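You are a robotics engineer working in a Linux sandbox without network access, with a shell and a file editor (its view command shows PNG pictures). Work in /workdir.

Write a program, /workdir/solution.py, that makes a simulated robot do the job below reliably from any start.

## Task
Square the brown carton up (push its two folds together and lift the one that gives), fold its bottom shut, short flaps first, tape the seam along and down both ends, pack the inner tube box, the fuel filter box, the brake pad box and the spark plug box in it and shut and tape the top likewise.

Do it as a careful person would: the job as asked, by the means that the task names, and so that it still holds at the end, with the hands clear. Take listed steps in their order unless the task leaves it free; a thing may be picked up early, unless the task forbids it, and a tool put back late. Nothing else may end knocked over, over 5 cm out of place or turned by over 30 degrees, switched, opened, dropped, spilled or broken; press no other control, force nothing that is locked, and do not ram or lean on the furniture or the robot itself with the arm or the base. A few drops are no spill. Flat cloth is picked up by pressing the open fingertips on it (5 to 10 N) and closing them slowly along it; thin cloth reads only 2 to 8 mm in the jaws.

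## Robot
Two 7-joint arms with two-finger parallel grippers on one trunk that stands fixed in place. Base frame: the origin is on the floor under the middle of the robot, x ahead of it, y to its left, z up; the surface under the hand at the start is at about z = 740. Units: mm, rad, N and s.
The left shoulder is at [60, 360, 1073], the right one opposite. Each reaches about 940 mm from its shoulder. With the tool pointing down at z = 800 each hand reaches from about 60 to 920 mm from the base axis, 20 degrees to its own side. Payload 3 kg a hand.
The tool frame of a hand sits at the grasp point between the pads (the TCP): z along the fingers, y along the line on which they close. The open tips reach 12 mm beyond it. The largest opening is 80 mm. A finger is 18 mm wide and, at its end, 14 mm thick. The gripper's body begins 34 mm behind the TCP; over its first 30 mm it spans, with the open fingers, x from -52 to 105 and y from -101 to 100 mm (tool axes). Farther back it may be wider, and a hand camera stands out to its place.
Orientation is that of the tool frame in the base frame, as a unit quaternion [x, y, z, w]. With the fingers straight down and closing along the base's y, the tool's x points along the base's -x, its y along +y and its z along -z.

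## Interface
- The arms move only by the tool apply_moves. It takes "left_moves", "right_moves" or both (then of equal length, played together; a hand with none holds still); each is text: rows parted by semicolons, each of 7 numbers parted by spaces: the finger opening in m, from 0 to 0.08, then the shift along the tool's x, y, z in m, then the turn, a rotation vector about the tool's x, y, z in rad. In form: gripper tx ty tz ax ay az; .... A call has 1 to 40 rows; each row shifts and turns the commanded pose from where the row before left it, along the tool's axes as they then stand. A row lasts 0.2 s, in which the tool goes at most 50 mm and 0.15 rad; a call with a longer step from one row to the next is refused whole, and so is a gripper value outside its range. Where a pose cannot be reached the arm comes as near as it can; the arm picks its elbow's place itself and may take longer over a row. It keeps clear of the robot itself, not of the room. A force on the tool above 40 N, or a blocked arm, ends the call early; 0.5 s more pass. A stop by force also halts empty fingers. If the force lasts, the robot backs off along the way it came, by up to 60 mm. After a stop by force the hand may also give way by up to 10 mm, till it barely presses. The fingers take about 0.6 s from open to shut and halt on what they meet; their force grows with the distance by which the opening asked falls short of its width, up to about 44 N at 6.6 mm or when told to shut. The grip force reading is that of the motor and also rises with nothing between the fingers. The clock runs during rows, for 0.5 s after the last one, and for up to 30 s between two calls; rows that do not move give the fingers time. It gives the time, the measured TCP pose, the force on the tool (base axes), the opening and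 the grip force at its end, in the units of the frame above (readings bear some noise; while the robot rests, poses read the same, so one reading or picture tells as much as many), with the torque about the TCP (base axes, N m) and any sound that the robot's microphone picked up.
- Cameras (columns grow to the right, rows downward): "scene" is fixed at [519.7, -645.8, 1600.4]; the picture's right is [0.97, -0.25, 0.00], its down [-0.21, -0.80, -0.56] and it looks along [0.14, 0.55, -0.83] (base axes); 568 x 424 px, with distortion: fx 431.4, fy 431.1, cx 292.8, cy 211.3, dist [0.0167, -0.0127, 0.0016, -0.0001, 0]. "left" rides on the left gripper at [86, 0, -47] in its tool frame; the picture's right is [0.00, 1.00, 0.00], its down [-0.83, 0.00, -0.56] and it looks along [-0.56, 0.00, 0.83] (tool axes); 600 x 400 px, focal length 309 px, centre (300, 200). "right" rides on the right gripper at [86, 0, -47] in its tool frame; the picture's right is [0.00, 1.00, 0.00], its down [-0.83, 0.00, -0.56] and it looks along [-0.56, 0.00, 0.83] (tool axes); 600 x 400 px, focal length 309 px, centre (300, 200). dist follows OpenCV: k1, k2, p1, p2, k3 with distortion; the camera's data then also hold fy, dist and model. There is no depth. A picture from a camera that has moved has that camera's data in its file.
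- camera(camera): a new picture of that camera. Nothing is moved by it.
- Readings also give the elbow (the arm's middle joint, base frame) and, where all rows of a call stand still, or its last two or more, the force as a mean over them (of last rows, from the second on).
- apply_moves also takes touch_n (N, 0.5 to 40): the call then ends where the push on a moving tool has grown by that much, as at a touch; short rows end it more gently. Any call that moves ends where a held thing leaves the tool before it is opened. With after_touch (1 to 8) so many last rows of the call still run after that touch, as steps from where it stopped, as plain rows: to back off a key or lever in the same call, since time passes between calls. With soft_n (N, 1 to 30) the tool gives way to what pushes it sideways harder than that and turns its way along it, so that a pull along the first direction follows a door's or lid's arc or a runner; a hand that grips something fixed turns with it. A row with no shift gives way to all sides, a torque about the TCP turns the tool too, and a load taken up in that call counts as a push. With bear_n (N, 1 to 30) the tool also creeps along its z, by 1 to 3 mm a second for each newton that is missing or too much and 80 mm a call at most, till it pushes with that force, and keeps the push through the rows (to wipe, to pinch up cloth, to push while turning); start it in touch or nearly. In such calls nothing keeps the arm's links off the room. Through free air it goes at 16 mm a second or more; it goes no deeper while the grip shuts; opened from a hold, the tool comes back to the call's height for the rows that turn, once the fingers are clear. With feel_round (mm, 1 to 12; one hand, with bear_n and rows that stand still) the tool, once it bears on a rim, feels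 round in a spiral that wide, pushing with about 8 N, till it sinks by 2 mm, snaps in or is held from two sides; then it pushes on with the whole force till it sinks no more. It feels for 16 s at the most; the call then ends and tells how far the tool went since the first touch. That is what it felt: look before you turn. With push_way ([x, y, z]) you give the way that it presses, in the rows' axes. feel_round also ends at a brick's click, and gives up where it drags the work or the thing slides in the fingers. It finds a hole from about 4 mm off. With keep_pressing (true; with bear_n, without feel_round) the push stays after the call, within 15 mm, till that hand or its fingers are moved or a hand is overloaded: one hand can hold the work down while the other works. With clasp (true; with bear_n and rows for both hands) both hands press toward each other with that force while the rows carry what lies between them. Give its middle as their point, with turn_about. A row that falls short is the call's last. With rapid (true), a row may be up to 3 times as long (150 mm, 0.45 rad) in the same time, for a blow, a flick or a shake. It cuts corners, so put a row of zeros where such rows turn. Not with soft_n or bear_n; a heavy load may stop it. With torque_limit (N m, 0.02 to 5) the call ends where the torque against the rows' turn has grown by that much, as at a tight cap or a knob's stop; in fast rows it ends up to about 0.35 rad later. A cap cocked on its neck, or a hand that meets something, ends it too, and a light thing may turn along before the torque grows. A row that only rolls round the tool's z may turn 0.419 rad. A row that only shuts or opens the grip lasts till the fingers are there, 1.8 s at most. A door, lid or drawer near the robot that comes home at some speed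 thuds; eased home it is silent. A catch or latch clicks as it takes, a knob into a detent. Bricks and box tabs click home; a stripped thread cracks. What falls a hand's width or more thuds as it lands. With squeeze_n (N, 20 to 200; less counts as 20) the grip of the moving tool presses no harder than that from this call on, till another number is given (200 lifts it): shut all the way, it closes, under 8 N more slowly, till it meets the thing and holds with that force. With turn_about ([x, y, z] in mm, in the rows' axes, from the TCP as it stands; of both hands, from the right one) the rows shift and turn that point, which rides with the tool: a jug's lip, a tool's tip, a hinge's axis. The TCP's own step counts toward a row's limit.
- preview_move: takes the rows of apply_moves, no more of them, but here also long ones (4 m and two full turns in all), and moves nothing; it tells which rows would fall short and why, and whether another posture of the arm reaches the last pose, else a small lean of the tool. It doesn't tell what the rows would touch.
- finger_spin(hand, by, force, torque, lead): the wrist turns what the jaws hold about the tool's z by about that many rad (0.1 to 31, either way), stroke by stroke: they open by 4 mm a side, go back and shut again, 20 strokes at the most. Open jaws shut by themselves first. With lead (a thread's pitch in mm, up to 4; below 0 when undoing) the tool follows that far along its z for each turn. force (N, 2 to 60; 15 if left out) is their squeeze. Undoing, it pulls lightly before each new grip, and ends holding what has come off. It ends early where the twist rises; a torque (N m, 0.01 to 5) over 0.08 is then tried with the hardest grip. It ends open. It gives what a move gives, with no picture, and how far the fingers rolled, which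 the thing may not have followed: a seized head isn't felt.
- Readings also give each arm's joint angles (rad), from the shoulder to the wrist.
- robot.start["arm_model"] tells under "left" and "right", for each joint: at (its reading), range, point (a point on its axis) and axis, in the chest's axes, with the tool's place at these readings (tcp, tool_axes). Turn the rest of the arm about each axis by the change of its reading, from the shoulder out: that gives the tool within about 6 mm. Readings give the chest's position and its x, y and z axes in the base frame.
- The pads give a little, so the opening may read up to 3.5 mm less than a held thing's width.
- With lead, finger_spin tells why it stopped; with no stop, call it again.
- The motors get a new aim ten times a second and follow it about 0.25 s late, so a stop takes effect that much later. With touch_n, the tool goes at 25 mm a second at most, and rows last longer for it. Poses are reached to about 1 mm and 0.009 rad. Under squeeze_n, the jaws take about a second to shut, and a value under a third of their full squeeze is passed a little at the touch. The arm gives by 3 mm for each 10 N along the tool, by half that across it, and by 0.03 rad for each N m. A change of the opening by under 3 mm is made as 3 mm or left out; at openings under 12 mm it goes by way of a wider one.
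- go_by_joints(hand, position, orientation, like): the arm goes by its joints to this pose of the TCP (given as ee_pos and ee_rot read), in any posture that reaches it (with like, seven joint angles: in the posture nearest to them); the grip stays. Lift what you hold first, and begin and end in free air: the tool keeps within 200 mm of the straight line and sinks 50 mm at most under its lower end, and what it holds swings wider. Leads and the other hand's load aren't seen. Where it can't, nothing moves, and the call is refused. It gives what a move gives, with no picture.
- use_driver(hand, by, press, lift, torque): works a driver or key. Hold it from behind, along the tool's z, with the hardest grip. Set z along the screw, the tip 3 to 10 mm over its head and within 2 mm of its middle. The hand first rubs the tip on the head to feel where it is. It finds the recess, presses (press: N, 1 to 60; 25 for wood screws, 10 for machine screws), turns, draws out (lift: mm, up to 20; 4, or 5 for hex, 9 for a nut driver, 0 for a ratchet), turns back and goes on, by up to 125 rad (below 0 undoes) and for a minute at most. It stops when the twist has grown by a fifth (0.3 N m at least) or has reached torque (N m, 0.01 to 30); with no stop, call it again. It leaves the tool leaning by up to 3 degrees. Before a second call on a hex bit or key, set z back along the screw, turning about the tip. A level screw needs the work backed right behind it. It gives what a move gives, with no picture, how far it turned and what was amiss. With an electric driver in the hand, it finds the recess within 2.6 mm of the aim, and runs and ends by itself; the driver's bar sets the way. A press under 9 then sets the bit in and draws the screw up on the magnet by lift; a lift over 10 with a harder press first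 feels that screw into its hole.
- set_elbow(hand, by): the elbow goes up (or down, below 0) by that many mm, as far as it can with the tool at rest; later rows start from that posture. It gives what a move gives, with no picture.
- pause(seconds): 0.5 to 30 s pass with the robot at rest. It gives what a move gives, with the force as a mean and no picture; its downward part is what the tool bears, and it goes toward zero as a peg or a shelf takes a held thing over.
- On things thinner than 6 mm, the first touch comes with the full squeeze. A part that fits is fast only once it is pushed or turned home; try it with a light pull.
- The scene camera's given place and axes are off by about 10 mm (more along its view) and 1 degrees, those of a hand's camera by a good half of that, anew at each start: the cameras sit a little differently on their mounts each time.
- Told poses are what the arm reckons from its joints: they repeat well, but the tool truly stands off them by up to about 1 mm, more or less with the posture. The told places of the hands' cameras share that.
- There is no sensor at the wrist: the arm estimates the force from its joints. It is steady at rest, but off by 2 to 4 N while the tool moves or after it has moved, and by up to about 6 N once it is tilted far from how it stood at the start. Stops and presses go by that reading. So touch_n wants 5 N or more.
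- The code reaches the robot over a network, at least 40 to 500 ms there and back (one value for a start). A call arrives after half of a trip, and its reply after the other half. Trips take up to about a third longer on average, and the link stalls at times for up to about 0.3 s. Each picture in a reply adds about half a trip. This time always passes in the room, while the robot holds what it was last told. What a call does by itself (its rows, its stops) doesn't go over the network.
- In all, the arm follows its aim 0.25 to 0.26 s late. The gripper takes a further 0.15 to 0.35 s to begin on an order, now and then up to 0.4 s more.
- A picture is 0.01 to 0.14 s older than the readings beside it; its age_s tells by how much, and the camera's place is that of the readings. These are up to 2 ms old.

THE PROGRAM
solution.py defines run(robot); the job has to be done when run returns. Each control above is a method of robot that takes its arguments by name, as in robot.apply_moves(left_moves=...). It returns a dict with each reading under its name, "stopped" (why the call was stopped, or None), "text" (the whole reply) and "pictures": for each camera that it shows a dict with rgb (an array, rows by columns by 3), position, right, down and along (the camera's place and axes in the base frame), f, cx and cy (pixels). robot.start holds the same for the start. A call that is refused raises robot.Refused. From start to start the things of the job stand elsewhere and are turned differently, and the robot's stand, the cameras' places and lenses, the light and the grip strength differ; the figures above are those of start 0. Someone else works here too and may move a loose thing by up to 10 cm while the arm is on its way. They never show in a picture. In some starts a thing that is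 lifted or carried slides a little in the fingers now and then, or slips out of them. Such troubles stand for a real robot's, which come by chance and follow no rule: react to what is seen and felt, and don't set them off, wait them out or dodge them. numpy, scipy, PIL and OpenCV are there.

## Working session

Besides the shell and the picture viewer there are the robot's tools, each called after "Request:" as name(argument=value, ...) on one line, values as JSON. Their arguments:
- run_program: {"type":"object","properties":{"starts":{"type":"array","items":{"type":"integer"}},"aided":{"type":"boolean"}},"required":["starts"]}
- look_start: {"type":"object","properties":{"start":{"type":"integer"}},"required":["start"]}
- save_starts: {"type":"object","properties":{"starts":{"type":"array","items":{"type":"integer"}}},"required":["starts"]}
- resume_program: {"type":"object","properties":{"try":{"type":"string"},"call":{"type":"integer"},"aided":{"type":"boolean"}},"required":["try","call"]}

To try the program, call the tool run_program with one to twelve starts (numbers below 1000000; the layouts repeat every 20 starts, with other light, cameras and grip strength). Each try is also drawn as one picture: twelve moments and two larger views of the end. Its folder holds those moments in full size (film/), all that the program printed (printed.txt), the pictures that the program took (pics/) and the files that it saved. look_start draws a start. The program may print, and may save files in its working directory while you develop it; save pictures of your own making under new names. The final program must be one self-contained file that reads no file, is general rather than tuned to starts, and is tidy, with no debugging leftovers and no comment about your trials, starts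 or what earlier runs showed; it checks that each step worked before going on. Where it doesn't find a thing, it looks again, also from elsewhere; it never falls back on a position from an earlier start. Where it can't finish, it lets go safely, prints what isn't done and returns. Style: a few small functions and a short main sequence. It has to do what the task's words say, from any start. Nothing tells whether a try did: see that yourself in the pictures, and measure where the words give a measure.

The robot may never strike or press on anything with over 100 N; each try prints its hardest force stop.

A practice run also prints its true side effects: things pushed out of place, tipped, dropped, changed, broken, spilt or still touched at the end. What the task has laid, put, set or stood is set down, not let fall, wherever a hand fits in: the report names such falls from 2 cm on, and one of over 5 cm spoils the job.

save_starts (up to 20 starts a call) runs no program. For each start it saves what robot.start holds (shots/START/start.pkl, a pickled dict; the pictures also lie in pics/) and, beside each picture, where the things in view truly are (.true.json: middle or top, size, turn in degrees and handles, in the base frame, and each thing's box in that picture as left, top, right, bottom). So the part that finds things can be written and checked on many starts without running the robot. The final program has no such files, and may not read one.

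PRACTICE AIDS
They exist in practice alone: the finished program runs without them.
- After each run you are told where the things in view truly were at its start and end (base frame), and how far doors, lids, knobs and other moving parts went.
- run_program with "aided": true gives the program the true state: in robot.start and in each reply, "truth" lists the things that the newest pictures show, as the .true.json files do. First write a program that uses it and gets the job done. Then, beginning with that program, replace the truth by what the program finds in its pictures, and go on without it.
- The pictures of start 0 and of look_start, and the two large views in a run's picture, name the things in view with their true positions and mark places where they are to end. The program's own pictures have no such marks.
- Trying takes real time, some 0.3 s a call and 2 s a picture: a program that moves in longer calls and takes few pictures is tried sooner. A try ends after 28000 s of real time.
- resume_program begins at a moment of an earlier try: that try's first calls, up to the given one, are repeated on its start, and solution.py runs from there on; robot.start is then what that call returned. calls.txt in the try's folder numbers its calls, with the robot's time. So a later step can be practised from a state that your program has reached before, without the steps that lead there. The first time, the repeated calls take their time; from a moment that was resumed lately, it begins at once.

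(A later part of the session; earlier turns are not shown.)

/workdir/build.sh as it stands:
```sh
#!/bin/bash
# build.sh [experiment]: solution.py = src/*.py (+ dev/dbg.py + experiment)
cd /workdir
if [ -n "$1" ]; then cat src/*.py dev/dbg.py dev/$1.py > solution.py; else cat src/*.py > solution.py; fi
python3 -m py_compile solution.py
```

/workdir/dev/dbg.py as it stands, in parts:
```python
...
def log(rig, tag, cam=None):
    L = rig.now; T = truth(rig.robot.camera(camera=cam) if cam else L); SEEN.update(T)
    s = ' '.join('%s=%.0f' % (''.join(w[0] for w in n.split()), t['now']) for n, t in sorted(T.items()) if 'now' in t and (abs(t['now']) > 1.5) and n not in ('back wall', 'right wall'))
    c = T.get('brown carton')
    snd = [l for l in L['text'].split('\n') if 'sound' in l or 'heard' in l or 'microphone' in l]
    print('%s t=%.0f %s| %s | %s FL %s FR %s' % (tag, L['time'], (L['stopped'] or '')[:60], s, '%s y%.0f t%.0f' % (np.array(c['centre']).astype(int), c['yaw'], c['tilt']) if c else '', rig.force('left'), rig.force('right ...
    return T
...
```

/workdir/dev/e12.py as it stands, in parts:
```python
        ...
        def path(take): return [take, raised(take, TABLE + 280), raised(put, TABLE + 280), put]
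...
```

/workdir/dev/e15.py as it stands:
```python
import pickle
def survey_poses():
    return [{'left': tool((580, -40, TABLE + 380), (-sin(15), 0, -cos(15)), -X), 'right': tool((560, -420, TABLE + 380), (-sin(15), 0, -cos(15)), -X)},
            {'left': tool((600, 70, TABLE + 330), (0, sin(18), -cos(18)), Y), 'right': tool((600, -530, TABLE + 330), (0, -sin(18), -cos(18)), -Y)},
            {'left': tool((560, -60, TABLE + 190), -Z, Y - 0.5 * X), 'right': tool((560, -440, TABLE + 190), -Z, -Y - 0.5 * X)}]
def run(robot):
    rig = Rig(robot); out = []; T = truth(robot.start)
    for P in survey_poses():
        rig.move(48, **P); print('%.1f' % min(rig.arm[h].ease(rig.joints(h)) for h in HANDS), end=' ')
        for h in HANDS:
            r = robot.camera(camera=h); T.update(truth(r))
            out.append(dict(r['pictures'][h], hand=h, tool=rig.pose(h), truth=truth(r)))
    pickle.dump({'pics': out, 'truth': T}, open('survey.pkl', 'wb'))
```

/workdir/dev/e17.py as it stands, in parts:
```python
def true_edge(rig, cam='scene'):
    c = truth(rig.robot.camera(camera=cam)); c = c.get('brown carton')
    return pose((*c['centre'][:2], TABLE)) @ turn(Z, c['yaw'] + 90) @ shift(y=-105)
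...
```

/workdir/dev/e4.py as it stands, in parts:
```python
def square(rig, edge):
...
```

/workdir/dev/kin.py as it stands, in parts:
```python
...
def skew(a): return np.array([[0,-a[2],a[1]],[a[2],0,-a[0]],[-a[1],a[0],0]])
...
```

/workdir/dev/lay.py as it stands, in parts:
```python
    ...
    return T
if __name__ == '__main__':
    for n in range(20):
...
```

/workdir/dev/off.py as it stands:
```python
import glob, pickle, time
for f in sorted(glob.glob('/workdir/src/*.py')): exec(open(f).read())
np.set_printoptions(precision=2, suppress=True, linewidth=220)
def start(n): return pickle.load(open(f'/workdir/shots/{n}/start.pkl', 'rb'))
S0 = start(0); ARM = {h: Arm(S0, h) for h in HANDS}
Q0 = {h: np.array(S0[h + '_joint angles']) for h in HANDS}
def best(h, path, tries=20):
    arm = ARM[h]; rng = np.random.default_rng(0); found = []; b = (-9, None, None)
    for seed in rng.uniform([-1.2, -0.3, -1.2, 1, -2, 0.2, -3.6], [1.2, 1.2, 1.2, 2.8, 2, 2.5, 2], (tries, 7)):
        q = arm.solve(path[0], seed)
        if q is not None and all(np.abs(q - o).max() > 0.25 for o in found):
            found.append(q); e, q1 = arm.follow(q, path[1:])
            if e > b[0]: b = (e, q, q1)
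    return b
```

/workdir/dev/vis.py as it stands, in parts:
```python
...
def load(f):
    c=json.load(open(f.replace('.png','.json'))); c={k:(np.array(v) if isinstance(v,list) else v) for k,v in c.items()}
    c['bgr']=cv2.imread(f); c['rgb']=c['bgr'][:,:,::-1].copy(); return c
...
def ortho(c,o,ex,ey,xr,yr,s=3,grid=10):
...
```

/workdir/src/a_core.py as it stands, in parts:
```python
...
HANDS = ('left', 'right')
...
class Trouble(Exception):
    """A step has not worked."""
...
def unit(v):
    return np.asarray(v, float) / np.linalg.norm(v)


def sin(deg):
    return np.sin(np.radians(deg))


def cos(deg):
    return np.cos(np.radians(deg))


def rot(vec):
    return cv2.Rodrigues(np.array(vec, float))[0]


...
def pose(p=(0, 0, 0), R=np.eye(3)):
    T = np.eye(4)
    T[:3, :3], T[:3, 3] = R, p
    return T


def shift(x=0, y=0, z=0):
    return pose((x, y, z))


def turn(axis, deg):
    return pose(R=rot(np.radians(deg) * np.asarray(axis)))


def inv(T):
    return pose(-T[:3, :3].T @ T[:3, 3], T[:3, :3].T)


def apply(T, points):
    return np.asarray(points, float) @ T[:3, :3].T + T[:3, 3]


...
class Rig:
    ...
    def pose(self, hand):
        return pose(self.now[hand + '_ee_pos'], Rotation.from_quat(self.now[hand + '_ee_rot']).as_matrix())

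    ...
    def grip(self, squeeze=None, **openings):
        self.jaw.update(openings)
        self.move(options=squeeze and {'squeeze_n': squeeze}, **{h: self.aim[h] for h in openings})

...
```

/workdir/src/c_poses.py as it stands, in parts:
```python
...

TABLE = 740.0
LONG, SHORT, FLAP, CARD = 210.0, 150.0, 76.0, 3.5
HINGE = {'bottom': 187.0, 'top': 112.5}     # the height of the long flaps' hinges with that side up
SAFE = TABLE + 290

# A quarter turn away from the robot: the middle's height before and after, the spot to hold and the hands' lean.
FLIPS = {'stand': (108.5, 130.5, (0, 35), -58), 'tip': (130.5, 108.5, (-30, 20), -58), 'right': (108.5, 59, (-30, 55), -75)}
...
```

View /workdir/v/a.png

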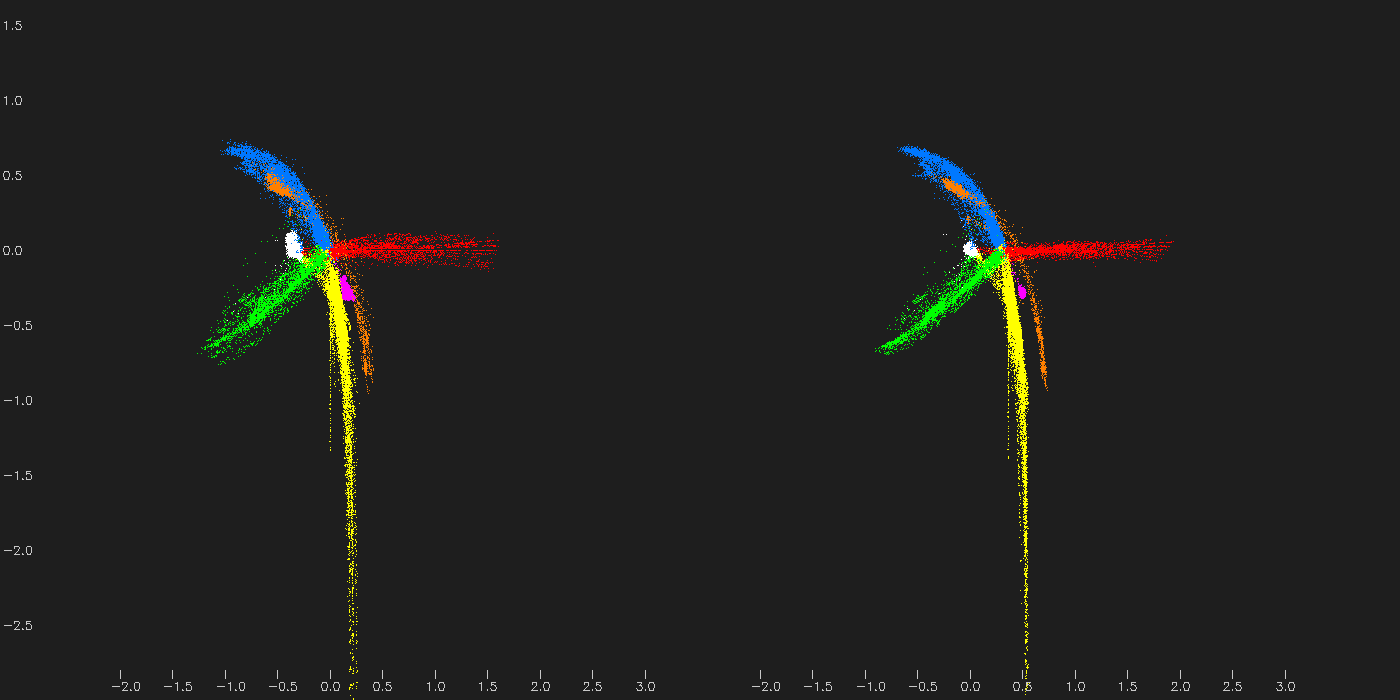

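```bash
cd /workdir && cat > dev/v7.py <<'E'
exec(open('/workdir/dev/off.py').read())
for f in sorted(glob.glob('/workdir/runs/055*/survey.pkl')):
    d = pickle.load(open(f,'rb')); line = f[-19:-11]
    for p in d['pics'][:2]:
        Ti = inv(p['tool']); line += ' | %s %s %s f%.1f %s' % (apply(Ti, p['position']).round(1), (Ti[:3,:3] @ p['along']).round(2), (Ti[:3,:3] @ p['right']).round(2), p['f'], p['rgb'].shape[:2])
    print(line)
print([k for k in p])
for n in range(20):
    S = start(n); line = '%2d' % n
    for h in HANDS:
        p = S['pictures'][h]; Ti = inv(pose(S[h+'_ee_pos'], Rotation.from_quat(S[h+'_ee_rot']).as_matrix()))
        line += ' | %s %s f%.1f' % (apply(Ti, p['position']).round(1), (Ti[:3,:3] @ p['along']).round(2), p['f'])
    print(line, S['chest position'])
E
python3 dev/v7.py
```

```text
_start20 | [ 86.7   0.9 -48. ] [-0.56 -0.    0.83] [-0.  1.  0.] f308.9 (400, 600) | [ 86.9   0.5 -48.1] [-0.56 -0.    0.83] [0. 1. 0.] f308.9 (400, 600)
_start21 | [ 86.    0.6 -47.6] [-0.56 -0.    0.83] [-0.  1.  0.] f308.9 (400, 600) | [ 86.4   0.8 -47.8] [-0.56 -0.    0.83] [-0.  1.  0.] f308.9 (400, 600)
_start22 | [ 85.4  -0.  -47.5] [-0.56  0.    0.83] [-0.  1. -0.] f308.9 (400, 600) | [ 84.8   0.2 -48.1] [-0.56 -0.    0.83] [-0.  1.  0.] f308.9 (400, 600)
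_start23 | [ 85.5   0.3 -48. ] [-0.56  0.    0.83] [0. 1. 0.] f308.9 (400, 600) | [ 85.4   0.7 -48.3] [-0.56  0.    0.83] [0. 1. 0.] f308.9 (400, 600)
_start24 | [ 86.5   0.6 -47.7] [-0.56 -0.    0.83] [0. 1. 0.] f308.9 (400, 600) | [ 86.7   0.6 -48. ] [-0.56 -0.    0.83] [0. 1. 0.] f308.9 (400, 600)
_start25 | [ 86.    1.  -47.8] [-0.56  0.    0.83] [-0.  1. -0.] f308.9 (400, 600) | [ 86.3   0.8 -47.7] [-0.56  0.    0.83] [ 0.  1. -0.] f308.9 (400, 600)
_start26 | [ 86.   -0.7 -47.8] [-0.56 -0.    0.83] [-0.  1.  0.] f308.9 (400, 600) | [ 85.1  -0.6 -47.9] [-0.56 -0.    0.83] [0. 1. 0.] f308.9 (400, 600)
_start27 | [ 87.    0.3 -47.4] [-0.56 -0.    0.83] [-0.  1.  0.] f308.9 (400, 600) | [ 86.8   0.6 -47.6] [-0.56  0.    0.83] [0. 1. 0.] f308.9 (400, 600)
_start28 | [ 86.1  -1.  -48. ] [-0.56 -0.    0.83] [0. 1. 0.] f308.9 (400, 600) | [ 85.8  -1.2 -48.4] [-0.56 -0.    0.83] [0. 1. 0.] f308.9 (400, 600)
_start29 | [ 85.7  -1.7 -47.6] [-0.56 -0.    0.83] [-0.  1. -0.] f308.9 (400, 600) | [ 85.7  -1.4 -48. ] [-0.56 -0.    0.83] [-0.  1.  0.] f308.9 (400, 600)
_start30 | [ 85.7   0.6 -47.9] [-0.56  0.    0.83] [ 0.  1. -0.] f308.9 (400, 600) | [ 85.7   0.8 -48.4] [-0.56 -0.    0.83] [-0.  1. -0.] f308.9 (400, 600)
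_start31 | [ 86.    0.4 -47.1] [-0.56  0.    0.83] [0. 1. 0.] f308.9 (400, 600) | [ 87.2   0.7 -47.9] [-0.56 -0.    0.83] [-0.  1.  0.] f308.9 (400, 600)
['position', 'right', 'down', 'along', 'f', 'cx', 'cy', 'age_s', 'rgb', 'hand', 'tool', 'truth']
 0 | [ 86.3   0.4 -47.8] [-0.56  0.    0.83] f308.9 | [ 86.3   0.5 -48.1] [-0.56  0.    0.83] f308.9 [-0.2, -0.1, 1073.0]
 1 | [ 85.9  -0.7 -47.6] [-0.56  0.    0.83] f308.9 | [ 85.7  -0.6 -48.3] [-0.56  0.    0.83] f308.9 [-0.1, -0.2, 1073.0]
 2 | [ 86.1   0.9 -48. ] [-0.56 -0.    0.83] f308.9 | [ 86.3   0.8 -48.3] [-0.56 -0.    0.83] f308.9 [0.1, -0.1, 1073.0]
 3 | [ 85.2   0.2 -48. ] [-0.56  0.    0.83] f308.9 | [ 85.3   0.6 -48.1] [-0.56 -0.    0.83] f308.9 [-0.1, 0.0, 1073.0]
 4 | [ 85.3  -0.3 -47.9] [-0.56  0.    0.83] f308.9 | [ 85.   -0.2 -48.2] [-0.56  0.    0.83] f308.9 [-0.1, -0.1, 1072.8]
 5 | [ 86.5  -0.5 -47.6] [-0.56  0.    0.83] f308.9 | [ 86.6  -0.5 -48.3] [-0.56 -0.    0.83] f308.9 [-0.1, -0.0, 1073.0]
 6 | [ 86.3   0.4 -47.9] [-0.56 -0.    0.83] f308.9 | [ 86.    1.1 -48.7] [-0.56 -0.    0.83] f308.9 [0.1, -0.2, 1073.1]
 7 | [ 85.5  -0.3 -47.9] [-0.56  0.    0.83] f308.9 | [ 85.1  -0.5 -48. ] [-0.56  0.    0.83] f308.9 [0.0, -0.1, 1073.0]
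 8 | [ 85.5  -0.7 -47.3] [-0.56  0.    0.83] f308.9 | [ 85.4  -0.5 -48.1] [-0.56  0.    0.83] f308.9 [-0.0, 0.0, 1072.9]
 9 | [ 85.8  -0.7 -47.9] [-0.56 -0.    0.83] f308.9 | [ 86.4  -0.8 -48. ] [-0.56 -0.    0.83] f308.9 [0.1, -0.1, 1073.0]
10 | [ 85.2  -0.1 -47.9] [-0.56  0.    0.83] f308.9 | [ 85.1  -0.2 -47.6] [-0.56  0.    0.83] f308.9 [-0.0, 0.1, 1073.1]
11 | [ 86.2  -0.4 -47.8] [-0.56  0.    0.83] f308.9 | [ 86.2  -0.9 -48. ] [-0.56  0.    0.83] f308.9 [0.1, -0.2, 1073.1]
12 | [ 85.3  -0.2 -47.9] [-0.56  0.    0.83] f308.9 | [ 84.2  -0.4 -46.3] [-0.56  0.    0.83] f308.9 [-0.1, 0.0, 1073.1]
13 | [ 85.2   0.7 -47.5] [-0.56  0.    0.83] f308.9 | [ 85.1   0.9 -48.4] [-0.56  0.    0.83] f308.9 [-0.2, -0.1, 1073.0]
14 | [ 85.3   0.3 -47.6] [-0.56  0.    0.83] f308.9 | [ 85.2   0.4 -47.9] [-0.56 -0.    0.83] f308.9 [0.1, -0.0, 1073.0]
15 | [ 84.9  -0.6 -47.7] [-0.56  0.    0.83] f308.9 | [ 85.   -0.5 -48.1] [-0.56  0.    0.83] f308.9 [-0.1, 0.0, 1073.0]
16 | [ 86.9   0.1 -48. ] [-0.56 -0.    0.83] f308.9 | [ 87.1  -0.3 -48.6] [-0.56 -0.    0.83] f308.9 [0.0, 0.1, 1073.1]
17 | [ 85.1   0.  -47.6] [-0.56 -0.    0.83] f308.9 | [ 84.9  -0.1 -47.9] [-0.56 -0.    0.83] f308.9 [-0.1, -0.1, 1073.1]
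18 | [ 85.4  -0.4 -47.5] [-0.56 -0.    0.83] f308.9 | [ 85.2  -0.1 -48. ] [-0.56 -0.    0.83] f308.9 [0.1, -0.2, 1073.0]
19 | [ 85.9   0.9 -48.1] [-0.56 -0.    0.83] f308.9 | [ 85.7   1.1 -48.5] [-0.56 -0.    0.83] f308.9 [0.1, 0.0, 1073.2]
```

```bash
cd /workdir && python3 - <<'E'
import pickle,cv2,numpy as np,glob,sys
sys.path.insert(0,'dev'); from vis import *
d=pickle.load(open('runs/055_start25/survey.pkl','rb')); print(d['truth']['blue tape gun'])
ims=[]
for n,k in ((25,3),(25,5),(27,1),(20,5)):
    d=pickle.load(open(f'runs/055_start{n}/survey.pkl','rb')); g=d['truth']['blue tape gun']; p=dict(d['pics'][k]); p['bgr']=p['rgb'][:,:,::-1].copy()
    a=np.radians(g['yaw']); ims.append(ortho(p,(*g['centre'][:2],785),(np.cos(a),np.sin(a),0),(-np.sin(a),np.cos(a),0),(-180,180),(-100,100),s=2,grid=10))
cv2.imwrite('v/a.png',np.vstack([np.hstack(ims[:2]),np.hstack(ims[2:])]))
E
```

```text
{'name': 'blue tape gun', 'centre': [537.0, -477.0, 769.0], 'size': [307.0, 125.0, 58.0], 'yaw': -3.0, 'tilt': 0, 'foot_top_z': [740.0, 798.0], 'handles': [[443.0, -490.0, 769.0]]}
```

View /workdir/v/a.png

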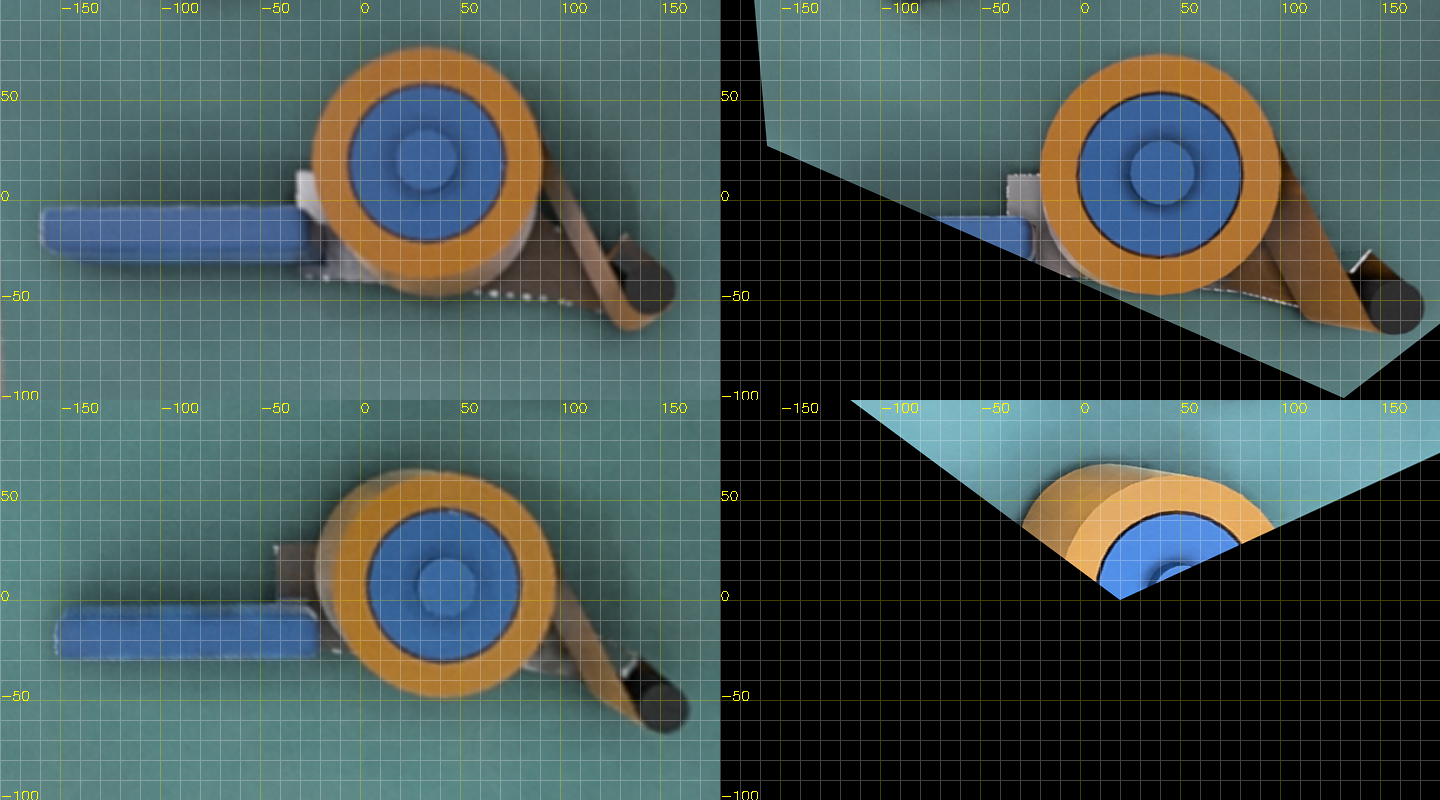

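```bash
cd /workdir && python3 - <<'E'
s=open('src/c_poses.py').read()
s=s.replace("""TABLE = 740.0
LONG, SHORT, FLAP, CARD = 210.0, 150.0, 76.0, 3.5
HINGE = {'bottom': 187.0, 'top': 112.5}     # the height of the long flaps' hinges with that side up
SAFE = TABLE + 290

""","")
open('src/c_poses.py','w').write(s)
E
cat > src/b_things.py <<'E'


# ---------------------------------------------------------------- the things
# A shape is a list of convex parts, each given by its corners. Its frame lies on the table.

TABLE = 740.0
LONG, SHORT, FLAP, CARD = 210.0, 150.0, 75.0, 3.5
HINGE = {'bottom': 187.0, 'top': 112.5}     # the height of the long flaps' hinges with that side up
BOXES = {'inner tube box': ('blue', (105, 50, 44)), 'fuel filter box': ('green', (75, 42, 40)),
         'brake pad box': ('red', (80, 52, 22)), 'spark plug box': ('yellow', (88, 28, 26))}


def block(xs, ys, zs):
    return np.array([(x, y, z) for x in xs for y in ys for z in zs], float)


def drum(x, y, radius, zs):
    return np.array([(x + radius * cos(a), y + radius * sin(a), z) for a in range(0, 360, 15) for z in zs])


def box_shape(length, width, height):
    return lambda: [block((-length / 2, length / 2), (-width / 2, width / 2), (0, height))]


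def gun_shape():
    """The tape gun on its side, with x from the handle to the roller."""
    return [block((-153, -26), (-28, -6), (15, 43)), drum(38.5, 8.5, 54, (5, 53)), drum(141.5, -49, 12, (3, 55))]


def flat_shape():
    """The flat carton, with its frame on the crease that rests on the table and y towards the left fold."""
    return [block((-131, 131), (0, LONG), (0, CARD)), block((-131, 131), (-SHORT, 60), (9, 12.5)),
            block((-127.5, 127.5), (60, LONG), (5, 9))]


def standing_shape(height):
    """The carton as a tube of some height, with x along its long side; its corners may be out of square."""
    def shape(skew):
        corners = block((-LONG / 2 - CARD, LONG / 2 + CARD), (-SHORT / 2 - CARD, SHORT / 2 + CARD), (0, height))
        return [corners @ np.array([[1, 0, 0], [sin(skew), cos(skew), 0], [0, 0, 1]])]
    return shape


def lying_shape(length):
    """The tube on a short wall, leaning to the left by the skew."""
    def shape(skew):
        corners = block((-length / 2, length / 2), (-SHORT / 2 - CARD, SHORT / 2 + CARD), (0, LONG + 2 * CARD))
        return [corners @ np.array([[1, 0, 0], [0, 1, 0], [0, sin(skew), cos(skew)]])]
    return shape


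def spread_shape(left, right):
    """The upright carton with its short flaps up and its long flaps bent outward by these angles."""
    top = HINGE['top']
    parts = standing_shape(top)(0)
    for s, angle in ((1, left), (-1, right)):
        parts.append(block((s * LONG / 2, s * (LONG / 2 + CARD)), (-71, 71), (top - CARD, top - CARD + FLAP)))
        parts.append(apply(shift(0, s * SHORT / 2, top) @ turn(X, -s * angle), block((-LONG / 2, LONG / 2), (0, s * CARD), (0, FLAP))))
    return parts


class Thing:
    """A thing on the table. Its state is x, y, yaw and the angles that its shape takes."""

    def __init__(self, name, colour, shape, *state):
        self.name, self.colour, self.shape, self.state = name, colour, shape, np.array(state, float)

    @property
    def frame(self):
        return place(*self.state[:3])

    def parts(self, state=None):
        state = self.state if state is None else state
        T = place(*state[:3])
        return [apply(T, part) for part in self.shape(*state[3:])]


def place(x, y, yaw):
    return pose((x, y, TABLE)) @ turn(Z, yaw)
E
cat > src/d_vision.py <<'E'


# ---------------------------------------------------------------- seeing

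class View:
    """A picture of a hand's camera with its colour masks. `mount` is that camera's error: a shift and a turn."""

    def __init__(self, picture, mount):
        self.mount, self.f, self.centre = mount, picture['f'], np.array([picture['cx'], picture['cy']]) - 0.5
        self.told = pose(picture['position'], np.column_stack([picture[k] for k in ('right', 'down', 'along')]))
        self.rgb = cv2.GaussianBlur(picture['rgb'].astype(np.float32), (0, 0), 0.7)
        light = np.log(self.rgb + 8)
        red, blue = light[..., 0] - light[..., 1], light[..., 2] - light[..., 1]
        teal = np.hypot(red + 0.34, blue - 0.02) < 0.16
        if teal.mean() > 0.03:      # the table's own colour takes the colour cast out
            red, blue = red - np.median(red[teal]) - 0.34, blue - np.median(blue[teal]) + 0.02
        hue, depth = np.degrees(np.arctan2(blue, red)), np.hypot(red, blue)
        bare = np.hypot(red + 0.34, blue - 0.02) < 0.13
        masks = {'bare': bare, 'any': ~bare,
                 'brown': (hue > -76) & (hue < -40) & (depth > 0.15) & (depth < 0.62),
                 'orange': (hue > -72) & (hue < -45) & (depth > 0.55),
                 'yellow': (hue > -105) & (hue < -74) & (depth > 0.4),
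                 'green': (hue > -165) & (hue < -120) & (depth > 0.25) & ~bare,
                 'red': (np.abs(hue) < 18) & (depth > 0.25),
                 'blue': (hue > 105) & (hue < 155) & (blue > 0.22)}
        self.masks = {name: mask.astype(np.float32) for name, mask in masks.items()}

    def camera(self, mount=None):
        mount = self.mount if mount is None else mount
        return self.told @ pose(mount[:3], rot(np.radians(mount[3:])))

    def project(self, points, mount=None):
        seen = apply(inv(self.camera(mount)), points)
        return self.centre + self.f * seen[..., :2] / np.maximum(seen[..., 2:], 1)

    def read(self, image, pixels):
        """The image's values at these pixels; not a number outside the picture."""
        grid = np.clip(pixels, -9, 9999).astype(np.float32).reshape(-1, pixels.shape[-2], 2)
        values = cv2.remap(image, grid, None, cv2.INTER_LINEAR, borderValue=(np.nan,) * 3)
        return values.reshape(pixels.shape[:-1] + image.shape[2:])

    def body(self, thing):
        """The mask that is true all over a thing: printed ones are whatever is not the table."""
        return self.masks['brown' if thing.colour == 'brown' else 'any']

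    def outline(self, parts, spacing=5):
        """Points along the outline of some parts, as weights of their corners, with the outward normals."""
        pixels = self.project(np.vstack(parts))
        cover, weights, normals, first = np.zeros(self.rgb.shape[:2], np.uint8), [], [], 0
        for part in parts:
            own = np.clip(pixels[first:first + len(part)], -3000, 3000)
            hull = first + cv2.convexHull(own.astype(np.float32), returnPoints=False).ravel()
            cv2.fillConvexPoly(cover, np.round(own[hull - first]).astype(np.int32), 1)
            first += len(part)
            for a, b in zip(hull, np.roll(hull, -1)):
                run = pixels[b] - pixels[a]
                count = min(80, int(np.hypot(*run) / spacing + 0.6))
                for share in (np.arange(count) + 0.5) / max(count, 1):
                    weights.append(np.bincount([a, b], [1 - share, share], len(pixels)))
                    normals.append(unit((run[1], -run[0])))
        weights, normals = np.reshape(weights, (-1, len(pixels))), np.reshape(normals, (-1, 2))
        if not len(weights):
            return weights, normals
        clear = self.read(cover.astype(np.float32), self.project(weights @ np.vstack(parts)) + 2.5 * normals) < 0.1
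        return weights[clear], normals[clear]

    def edges(self, thing, reach):
        """The thing's edges within `reach` pixels of its outline: the outline's weights and normals, where each
        edge was found, and the number of points at which the picture speaks against the outline."""
        parts = thing.parts()
        weights, normals = self.outline(parts)
        if not len(weights):
            return weights, normals, normals, 0
        pixels, steps = self.project(weights @ np.vstack(parts)), np.arange(-reach - 4, reach + 5)
        lines = pixels[:, None] + steps[:, None] * normals[:, None]
        body, rows = self.read(self.body(thing), lines), np.arange(len(lines))[:, None]
        drop = np.nan_to_num(body[:, 1:-7] + body[:, 2:-6] - body[:, 6:-2] - body[:, 7:-1]) / 2
        best = np.argmax(drop - 0.3 * np.abs(steps[4:-4]) / reach, 1)[:, None]
        slope = np.nan_to_num(np.square(np.diff(self.read(self.rgb, lines), axis=1)).sum(2))
        near = best + np.arange(1, 7)
        sharp = slope[rows, near] ** 2 + 1e-6
        offset = (sharp * (steps[near] + 0.5)).sum(1) / sharp.sum(1)
        found = drop[rows, best][:, 0] > 0.6
        inside, outside = self.read(self.masks['bare'], pixels - 4 * normals), self.read(self.masks[thing.colour], pixels + 4 * normals)
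        against = np.sum(~found & ((inside > 0.5) | (outside > 0.5)))
        return weights[found], normals[found], (pixels + offset[:, None] * normals)[found], against


def refine(things, views, reaches=(9, 5, 3), mounts=()):
    """Fits the things' outlines to the edges in the views; the mounts that are given are fitted along with them."""
    unknowns = [thing.state for thing in things] + list(mounts)
    first, cuts = np.concatenate(unknowns), np.cumsum([len(u) for u in unknowns])[:-1]
    prior = np.concatenate([thing.state for thing in things] + [0 * m for m in mounts])
    spread = np.concatenate([np.full(len(thing.state), 30.0) for thing in things] + [[3, 3, 3, 0.3, 0.3, 0.3]] * len(mounts))

    def misses(values):
        for unknown, value in zip(unknowns, np.split(values, cuts)):
            unknown[:] = value
        corners = {thing: np.vstack(thing.parts()) for thing in things}
        return np.concatenate([((view.project(weights @ corners[thing]) - pixels) * normals).sum(1)
                               for thing, view, weights, normals, pixels, _ in edges] + [(values - prior) / spread])

    for reach in reaches:
        edges = [(thing, view, *view.edges(thing, reach)) for thing in things for view in views]
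        first = least_squares(misses, first, loss='cauchy', f_scale=reach / 4, x_scale=spread, max_nfev=8, diff_step=None).x
        misses(first)


def agreement(thing, views):
    """The share of the thing's outline that the views bear out."""
    edges = [view.edges(thing, 2) for view in views]
    found, against = sum(len(e[0]) for e in edges), sum(e[3] for e in edges)
    return found / (found + against + 6)


def rough_states(thing, views, span, yaws):
    """The states within `span` of the present one, best first, in which the thing's outline best fits the masks."""
    steps = np.linspace(-span, span, 2 * min(14, int(span / 3)) + 1)
    shifts = block(steps, steps, [0])
    ranked = []
    for yaw in yaws:
        state = thing.state + np.eye(len(thing.state))[2] * yaw
        parts, score = thing.parts(state), np.zeros(len(shifts))
        for view in views:
            weights, normals = view.outline(parts, 12)
            if len(weights):
                pixels = view.project(weights @ np.vstack(parts) + shifts[:, None])
                for depth in (2, 5, 9):
                    drop = view.read(view.body(thing), pixels - depth * normals) - view.read(view.body(thing), pixels + depth * normals)
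                    own = view.read(view.masks[thing.colour], pixels - depth * normals)
                    score += np.nan_to_num(drop + 0.3 * own).sum(1)
        state[:2] += shifts[np.argmax(score), :2]
        ranked.append((score.max(), state))
    return [state for _, state in sorted(ranked, key=lambda entry: -entry[0])]


def search(thing, views, span, yaws):
    """Looks for a thing around its state and tells how well the best fit agrees with the views."""
    fits = []
    for state in rough_states(thing, views, span, yaws)[:2]:
        thing.state = state
        refine([thing], views)
        fits.append((agreement(thing, views), thing.state))
    fit, thing.state = max(fits, key=lambda entry: entry[0])
    return fit


CELL = 5
GRID = np.stack(np.meshgrid(np.arange(150, 1150, CELL), np.arange(-1000, 550, CELL), [TABLE], indexing='ij'), -1)[:, :, 0]


def top_view(views, colour, height=0):
    """For each cell of the table: in how many views a colour shows at that height, and how many views show the cell."""
    values = np.array([view.read(view.masks[colour], view.project(GRID + height * Z)) for view in views])
    return np.nansum(values, 0), np.isfinite(values).sum(0)


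def share(views, colour, height, size):
    """The share of a colour in the square of that size around each cell."""
    count, seen = top_view(views, colour, height)
    return cv2.blur(count / np.maximum(seen, 1), (int(size / CELL),) * 2)


def footprint(parts):
    cells = np.zeros(GRID.shape[:2], np.uint8)
    for part in parts:
        corners = np.round((part[:, 1::-1] - GRID[0, 0, 1::-1]) / CELL * 4).astype(np.int32)
        cv2.fillConvexPoly(cells, cv2.convexHull(corners), 1, shift=2)
    return cells > 0


def grown(cells, mm):
    return cv2.distanceTransform((~cells).astype(np.uint8), cv2.DIST_L2, 5) * CELL <= mm


def table_top(views):
    """The cells that are seen bare, and the table: the convex area around the largest patch of them."""
    bare = cv2.morphologyEx((top_view(views, 'bare')[0] > 0.7).astype(np.uint8), cv2.MORPH_OPEN, np.ones((3, 3)))
    _, patches, stats, _ = cv2.connectedComponentsWithStats(bare)
    if len(stats) < 2:
        raise Trouble('the table is not in view')
    bare = patches == 1 + np.argmax(stats[1:, cv2.CC_STAT_AREA])
    return bare, footprint([GRID[bare]])


def find(thing, views, area):
    """Looks for a thing all over an area, beginning where its colours are thickest."""
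    if thing.colour == 'brown':
        score, middle, yaws = share(views, 'brown', 10, 280), (0, 30), range(-42, 43, 7)
    elif thing.colour == 'orange':
        score, middle, yaws = share(views, 'orange', 53, 110) * share(views, 'blue', 53, 60), (38, 8), range(-70, 71, 7)
    else:
        score, middle, yaws = share(views, thing.colour, 25, 60), (0, 0), range(-90, 90, 12)
    score = score * area
    thing.state[:3] = *(GRID.reshape(-1, 3)[np.argmax(score), :2] - middle), 0
    return search(thing, views, 45, yaws) if score.max() > 0.01 else 0.0
E
cat > dev/t1.py <<'E'
exec(open('/workdir/dev/off.py').read())
import sys
def draw(views, things, out):
    ims = []
    for v in views:
        im = np.clip(v.rgb[:, :, ::-1], 0, 255).astype(np.uint8).copy()
        for t in things:
            w, n = v.outline(t.parts())
            if len(w):
                for p in v.project(w @ np.vstack(t.parts())): cv2.circle(im, tuple(np.round(p).astype(int)), 0, (0, 0, 255), 1)
                for p in v.edges(t, 2)[2]: cv2.circle(im, tuple(np.round(p).astype(int)), 0, (0, 255, 255), 1)
        ims.append(im)
    while len(ims) % 2: ims.append(0 * im)
    cv2.imwrite(out, np.vstack([np.hstack(ims[i:i + 2]) for i in range(0, len(ims), 2)]))
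def true_state(T, name):
    if name == 'carton':
        if 'brown carton' in T: c = T['brown carton']; yaw = c['yaw'] + 90; return np.r_[apply(place(*c['centre'][:2], yaw), (0, -105, 0))[:2], yaw]
        return np.full(3, np.nan)
    t = T.get(name if name != 'gun' else 'blue tape gun'); return np.r_[t['centre'][:2], t['yaw']] if t else np.full(3, np.nan)
def survey_set(f):
    d = pickle.load(open(f, 'rb')); mounts = {h: np.zeros(6) for h in HANDS}
    return [View(p, mounts[p['hand']]) for p in d['pics']], mounts, d['truth']
if __name__ == '__main__':
  for f in sorted(glob.glob('/workdir/runs/*/survey.pkl')):
    if len(sys.argv) > 1 and not any('start%s/' % a in f for a in sys.argv[1:]): continue
    t0 = time.time(); views, mounts, T = survey_set(f)
    things = [Thing('carton', 'brown', flat_shape, 0, 0, 0), Thing('gun', 'orange', gun_shape, 0, 0, 0)] + [Thing(n, c, box_shape(*s), 0, 0, 0) for n, (c, s) in BOXES.items()]
    bare, area = table_top(views); fits = []
    for t in things:
        fits.append(find(t, views, area)); area = area & ~grown(footprint(t.parts()), 10 if t.colour != 'orange' else 30)
    t1 = time.time()
    refine(things, views, (12, 8, 5, 3), list(mounts.values()))
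    line = f[-19:-11]
    for t, fit in zip(things, fits):
        e = t.state - true_state(T, t.name); e[2] = (e[2] + 90) % 180 - 90
        line += ' | %4.1f %4.1f %4.1f %2.0f/%2.0f' % (*e, fit * 99, 99 * agreement(t, views))
    print(line, '| %.1f %.1f' % (t1 - t0, time.time() - t1)); 
    if len(sys.argv) > 1: print(mounts); draw(views, things, '/workdir/v/a.png')
E
python3 dev/t1.py
```

```text
4_start0 |  0.1 -1.3 -0.2 67/98 | -2.2  0.4  0.4 90/96 | -0.3  1.0 -0.0 79/97 | -1.8  1.3  1.0 79/93 | -1.1  0.5 -0.3 90/93 | -0.7  0.3  0.1 85/96 | 2.3 1.5
_start20 |  0.2 -1.1 -0.2 54/98 | -1.9  0.5  0.4 95/96 |  0.2  1.7 -0.1 67/97 | -0.7  2.1  0.7 77/92 | -1.0  1.5 -0.3 60/93 | -0.7  1.1  0.0 69/96 | 2.3 1.6
_start21 |  0.3 -0.7  0.7 84/95 | -1.9 -0.2  0.3 80/90 | -2.2  2.4  0.2 84/95 | -2.9  1.4  1.0 64/92 | -2.0  1.2  0.6 75/93 | -2.4  0.2 -0.2 56/92 | 2.1 1.4
_start22 |  0.2  0.1 -0.4 83/97 | -1.0  1.3  0.1 77/93 |  2.0  1.1  0.1 84/94 |  1.6  2.2 -0.4 85/87 | -0.7 -1047.6 -31.4 59/57 |  1.2  2.0  0.4 80/93 | 2.1 1.4
_start23 | -0.4 -3.0 -0.7 77/97 | -1.2  1.5 -0.1 93/96 |  1.2  0.8  0.4 67/96 |  0.1  1.2  0.2 65/96 |  0.3  0.7  0.2 83/96 |  1.3  2.2  0.9 72/95 | 2.2 1.4
_start24 |  1.3 -1.9  0.4 65/98 | -2.0  0.8  0.4 64/92 | -1.3  0.2  0.5 93/94 | -2.2  0.7 -0.9 92/92 | -0.9 -0.0  0.2 88/93 | -1.0 -0.7  0.5 94/95 | 2.1 1.5
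_start25 |  0.8  1.2 -0.3 48/97 | -1.0  1.2  0.1 66/94 |  1.5  1.2  0.1 49/94 |  1.8  0.0  0.4 81/93 | 88.1 -931.0 -9.5 53/50 |  1.1  1.3 -0.4 87/91 | 2.2 1.5
_start26 |  0.1 -2.5 -0.4 70/94 | -0.4 -1.8  1.0 82/90 | -0.3 -0.2 -0.2 79/95 |  0.9  0.6 -0.4 67/93 | 28.0 -934.8 -16.1 58/61 |  0.6 -0.1 -0.1 56/92 | 2.2 1.4
_start27 | -0.6 -0.2 -0.1 90/98 | -2.2  0.5  0.7 87/91 | -1.0  0.1 -0.2 94/95 | -1.6 -0.3  0.8 90/92 | -1.7  0.4  0.6 90/91 | -2.1 -0.8  1.7 87/91 | 2.5 1.6
_start28 |  0.8 -1.2  0.6 73/98 | -0.9 -0.9  0.4 70/88 |  0.4 -0.1  0.1 84/95 | -0.4 -0.2 -0.5 92/92 | -0.3 -0.6  0.4 90/93 | -0.4 -0.4  0.2 68/96 | 2.6 1.6
_start29 | -0.6 -1.9 -0.1 75/98 | -2.0  0.7  0.8 87/94 | 115.9 -579.8 72.6 52/51 | 51.0 -604.0 20.0  0/ 1 | -453.0 -1100.0  0.0  0/ 0 | -390.0 -979.0 -15.0  0/ 0 | 1.8 1.7
_start30 |  1.9 -2.0 -0.2 62/98 | -0.2  0.2  0.5 79/96 |  0.7  0.6  0.1 77/97 |  0.1  1.2  0.0 94/94 | -0.5 -0.2  0.1 79/95 | -0.2  1.0  0.6 90/90 | 2.5 1.9
_start31 |  1.6 -2.7  0.1 74/96 | -0.7 -1.8 -0.2 83/96 |  0.7  1.2  0.1 81/97 |  1.9  1.6  0.3 76/96 |  0.4  2.1 -0.5 86/94 | -0.5  1.3 -0.4 94/96 | 2.6 1.5
```

```bash
cd /workdir && cat > dev/t2.py <<'E'
__name__ = 'x'; exec(open('/workdir/dev/t1.py').read())
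ims = []
for f in sorted(glob.glob('/workdir/runs/055*/survey.pkl')):
    views, mounts, T = survey_set(f)
    vals = np.array([v.read(v.rgb, v.project(GRID)) for v in views]); im = np.nan_to_num(np.nanmedian(vals, 0))[:, :, ::-1].astype(np.uint8).copy()
    c, s = top_view(views, 'bare'); im[c > 0.7] = im[c > 0.7] // 2 + np.array([0, 100, 0], np.uint8)
    ims.append(cv2.resize(im[::-1, ::-1], None, fx=1.4, fy=1.4, interpolation=cv2.INTER_NEAREST))
cv2.imwrite('/workdir/v/a.png', np.vstack([np.hstack(ims[i:i + 4]) for i in range(0, 12, 4)]))
E
python3 dev/t2.py 2>/dev/null
```

```text
(no output)
```

View /workdir/v/a.png

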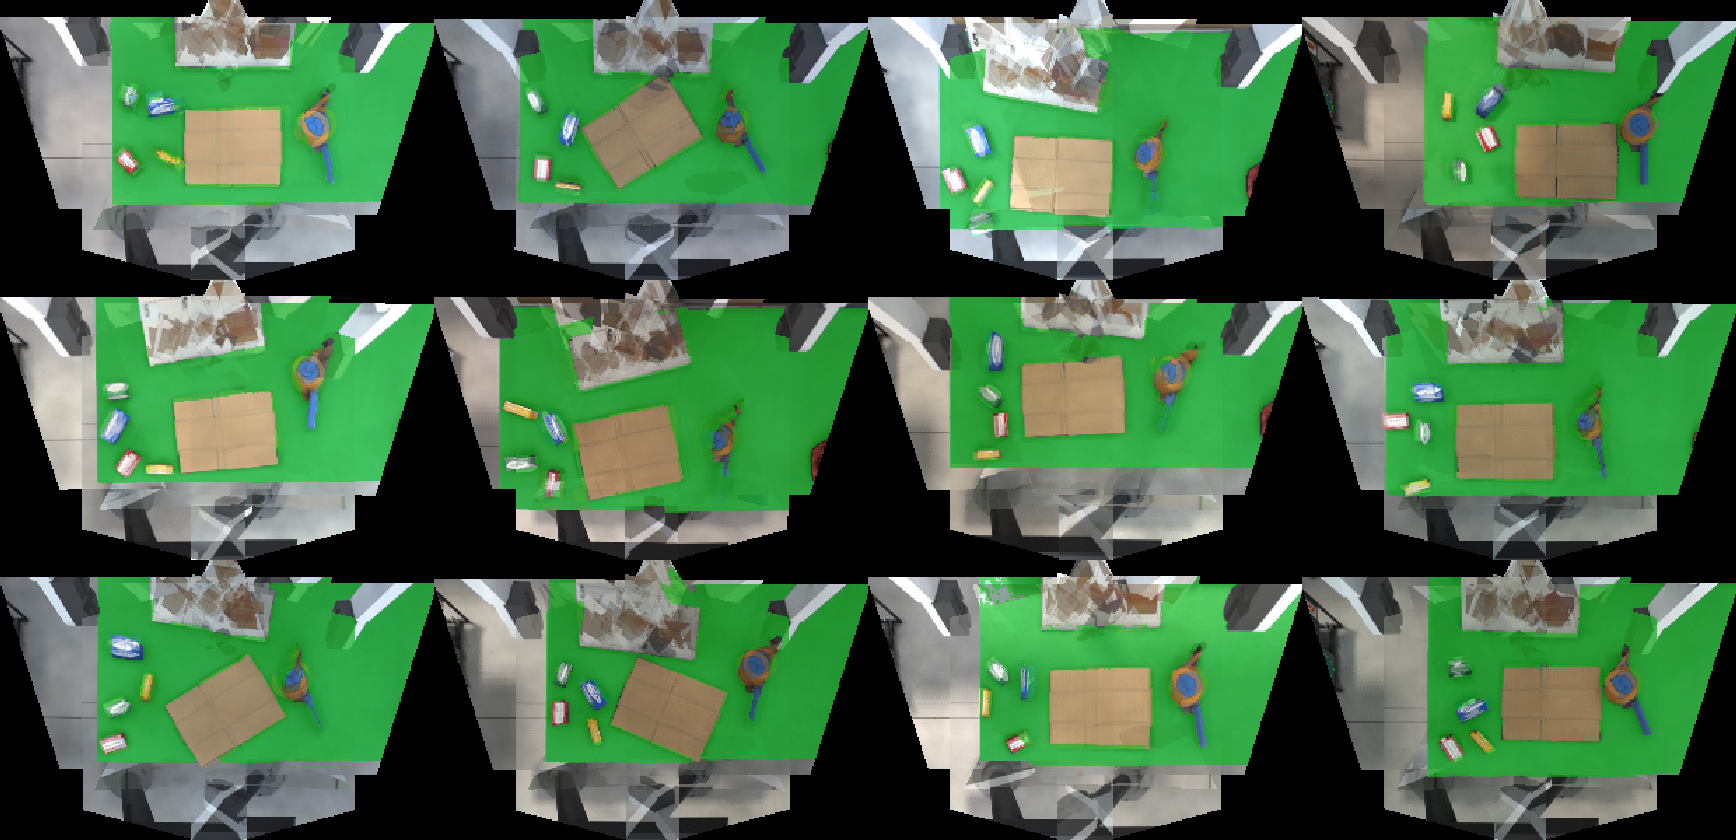

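```bash
cd /workdir && python3 - <<'E'
s=open('src/d_vision.py').read()
s=s.replace('''the convex area around the largest patch of them."""''','''the convex area around the large patches of them."""''')
s=s.replace('''    if len(stats) < 2:
        raise Trouble('the table is not in view')
    bare = patches == 1 + np.argmax(stats[1:, cv2.CC_STAT_AREA])
''','''    bare = (patches > 0) & (stats[patches, cv2.CC_STAT_AREA] > 600)
    if not bare.any():
        raise Trouble('the table is not in view')
''')
s=s.replace('''    score = score * area
    thing.state[:3] = *(GRID.reshape(-1, 3)[np.argmax(score), :2] - middle), 0
    return search(thing, views, 45, yaws) if score.max() > 0.01 else 0.0
''','''    score, best = score * area, (0.0, thing.state)
    for _ in range(3):
        if best[0] < 0.7 and score.max() > 0.01:
            spot = GRID.reshape(-1, 3)[np.argmax(score)]
            score[np.linalg.norm(GRID - spot, axis=2) < 80] = 0
            thing.state = np.r_[spot[:2] - middle, 0]
            best = max(best, (search(thing, views, 45, yaws), thing.state), key=lambda entry: entry[0])
    fit, thing.state = best
    return fit
''')
open('src/d_vision.py','w').write(s)
E
cat > dev/t3.py <<'E'
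__name__ = 'x'; exec(open('/workdir/dev/t1.py').read())
def gs(*p):
    p = np.array(p) / 4 + G0
    return [block(p[0:2], p[2:4], p[4:6]), drum(p[6], p[7], p[8], p[9:11]), drum(p[11], p[12], 12, p[13:15])]
G0 = np.array([-153, -26, -28, -6, 15, 43, 38.5, 8.5, 54, 5, 53, 141.5, -49, 3, 55])
def fs(*p):
    p = np.array(p) / 4 + F0
    return [block((-p[0], p[0]), (0, p[1]), (0, CARD)), block((-p[0], p[0]), (p[2], 60), (9, p[3])), block((-p[4], p[4]), (60, p[5]), (5, 9))]
F0 = np.array([131, 210, -150, 12.5, 127.5, 210])
data = []; M = []
for f in sorted(glob.glob('/workdir/runs/055*/survey.pkl')):
    views, mounts, T = survey_set(f)
    things = [Thing('carton', 'brown', flat_shape, *true_state(T, 'carton'))] + [Thing(n, c, box_shape(*s), *true_state(T, n)) for n, (c, s) in BOXES.items()]
    tr = [t.state.copy() for t in things]
    refine(things, views, (12, 8, 5, 3), list(mounts.values()))
    E = [(t, s, v, *v.edges(t, 3)) for t, s in zip(things[1:], tr[1:]) for v in views]; Ec = [(things[0], things[0].state, v, *v.edges(things[0], 3)) for v in views]
    def res(x):
        mounts['left'][:] = x[:6]; mounts['right'][:] = x[6:12]
        st = lambda k, s: s + x[12 + 3 * k:15 + 3 * k]
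        return np.concatenate([((v.project(w @ np.vstack(t.parts(st(things.index(t), s)))) - p) * n).sum(1) for t, s, v, w, n, p, _ in E + Ec] + [x[15:] / 0.1, x[:12] / 10])
    x = least_squares(res, np.r_[mounts['left'], mounts['right'], np.zeros(15)], loss='cauchy', max_nfev=10).x; res(x); print(x[:12].round(1)); M += [x[:6], x[6:12]]
    data.append((views, T))
print(np.std(M, 0), np.mean(M, 0))
for name, col, shape, P0 in (('gun', 'orange', gs, G0), ('carton', 'brown', fs, F0)):
    x = np.zeros(len(P0))
    for reach in (5, 3, 3):
        E = []
        for views, T in data:
            t = Thing(name, col, shape, *true_state(T, name), *x)
            E += [(t, v, *v.edges(t, reach)) for v in views]
        def res(x):
            return np.concatenate([((v.project(w @ np.vstack(t.parts(np.r_[t.state[:3], x]))) - p) * n).sum(1) for t, v, w, n, p, _ in E] + [x / 10])
        x = least_squares(res, x, loss='cauchy', max_nfev=6).x
    print(name, (P0 + x / 4).round(1))
E
python3 dev/t3.py
```

```text
[ 9.7 -2.1  7.7  0.7 -0.2  0.3 -2.3 -7.5  6.2 -0.6  0.  -0. ]
[ 4.8  0.5 -3.5  0.4  0.4 -0.4 -3.6 -3.2 11.3 -1.   1.1 -0.3]
[ 7.  -3.1 -2.4  0.2 -0.3 -0.4  2.4  1.3 10.4 -0.   0.6  0.4]
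[ 0.9  5.7  9.3 -0.6 -0.  -0.5  1.2  1.9  0.2 -0.3 -0.1 -0.3]
[ -1.6   0.9   8.7   0.1   0.    0.6 -10.9   2.1  -7.4  -0.4   0.3   0.4]
[-6.5 -5.3 13.5  0.2  0.3 -0.3 -1.7 -5.2 13.9 -0.   0.   0.2]
[-2.8  4.8 -0.8  0.2 -0.8 -0.4  1.2 -9.5  7.9 -0.9  0.5 -0.6]
[-2.6  0.5  1.   0.7  0.3  0.2 -3.2 -2.8  5.5  0.   0.4  0.7]
[ 2.8 -3.5  9.6 -0.2 -0.  -0.6 -4.  -4.7 -8.5 -0.5  0.6 -0.1]
[ 3.6  2.1  2.   0.2 -0.  -0.7 -0.7 -5.3 -9.9 -0.1  0.2 -0.1]
[-0.9 -1.  -2.6  0.3  0.  -0.3 -3.9 -3.  26.6 -0.6  0.1  0.1]
[  0.2   0.5   3.4   0.5   0.4  -0.2  -7.7  -1.3 -10.5  -0.5   0.4   0.5]
[4.49 3.66 8.64 0.45 0.37 0.4 ] [-0.77 -1.56  3.82 -0.09  0.18 -0.07]
gun [-152.4  -22.4  -28.3   -6.3   15.9   40.4   36.5    9.2   53.9    4.4   52.9  141.   -50.2    2.5   53.8]
carton [ 131.1  206.9 -148.2   12.7  128.5  207.2]
```

```bash
cd /workdir && python3 - <<'E'
s=open('src/b_things.py').read()
s=s.replace("block((-153, -26), (-28, -6), (15, 43)), drum(38.5, 8.5, 54, (5, 53)), drum(141.5, -49, 12, (3, 55))","block((-152.5, -23), (-28.3, -6.3), (16, 41)), drum(36.5, 9.2, 54, (4.5, 53)), drum(141, -50, 12, (2.5, 54))")
s=s.replace("""[block((-131, 131), (0, LONG), (0, CARD)), block((-131, 131), (-SHORT, 60), (9, 12.5)),
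            block((-127.5, 127.5), (60, LONG), (5, 9))]""","""[block((-131, 131), (0, 207), (0, CARD)), block((-131, 131), (-148, 60), (9, 12.7)), block((-128.5, 128.5), (60, 207), (5, 9))]""")
open('src/b_things.py','w').write(s)
s=open('src/d_vision.py').read()
s=s.replace("[[3, 3, 3, 0.3, 0.3, 0.3]]","[[3, 3, 6, 0.3, 0.3, 0.3]]")
open('src/d_vision.py','w').write(s)
s=open('dev/e15.py').read()
s=s.replace("    pickle.dump(","    rig.grip(200, left=0, right=0); robot.pause(seconds=1); print('grip', [rig.now[h + '_grasp_force'] for h in HANDS], rig.now['time'])\n    pickle.dump(")
open('dev/e15.py','w').write(s)
E
./build.sh e15
```

```text
(no output)
```

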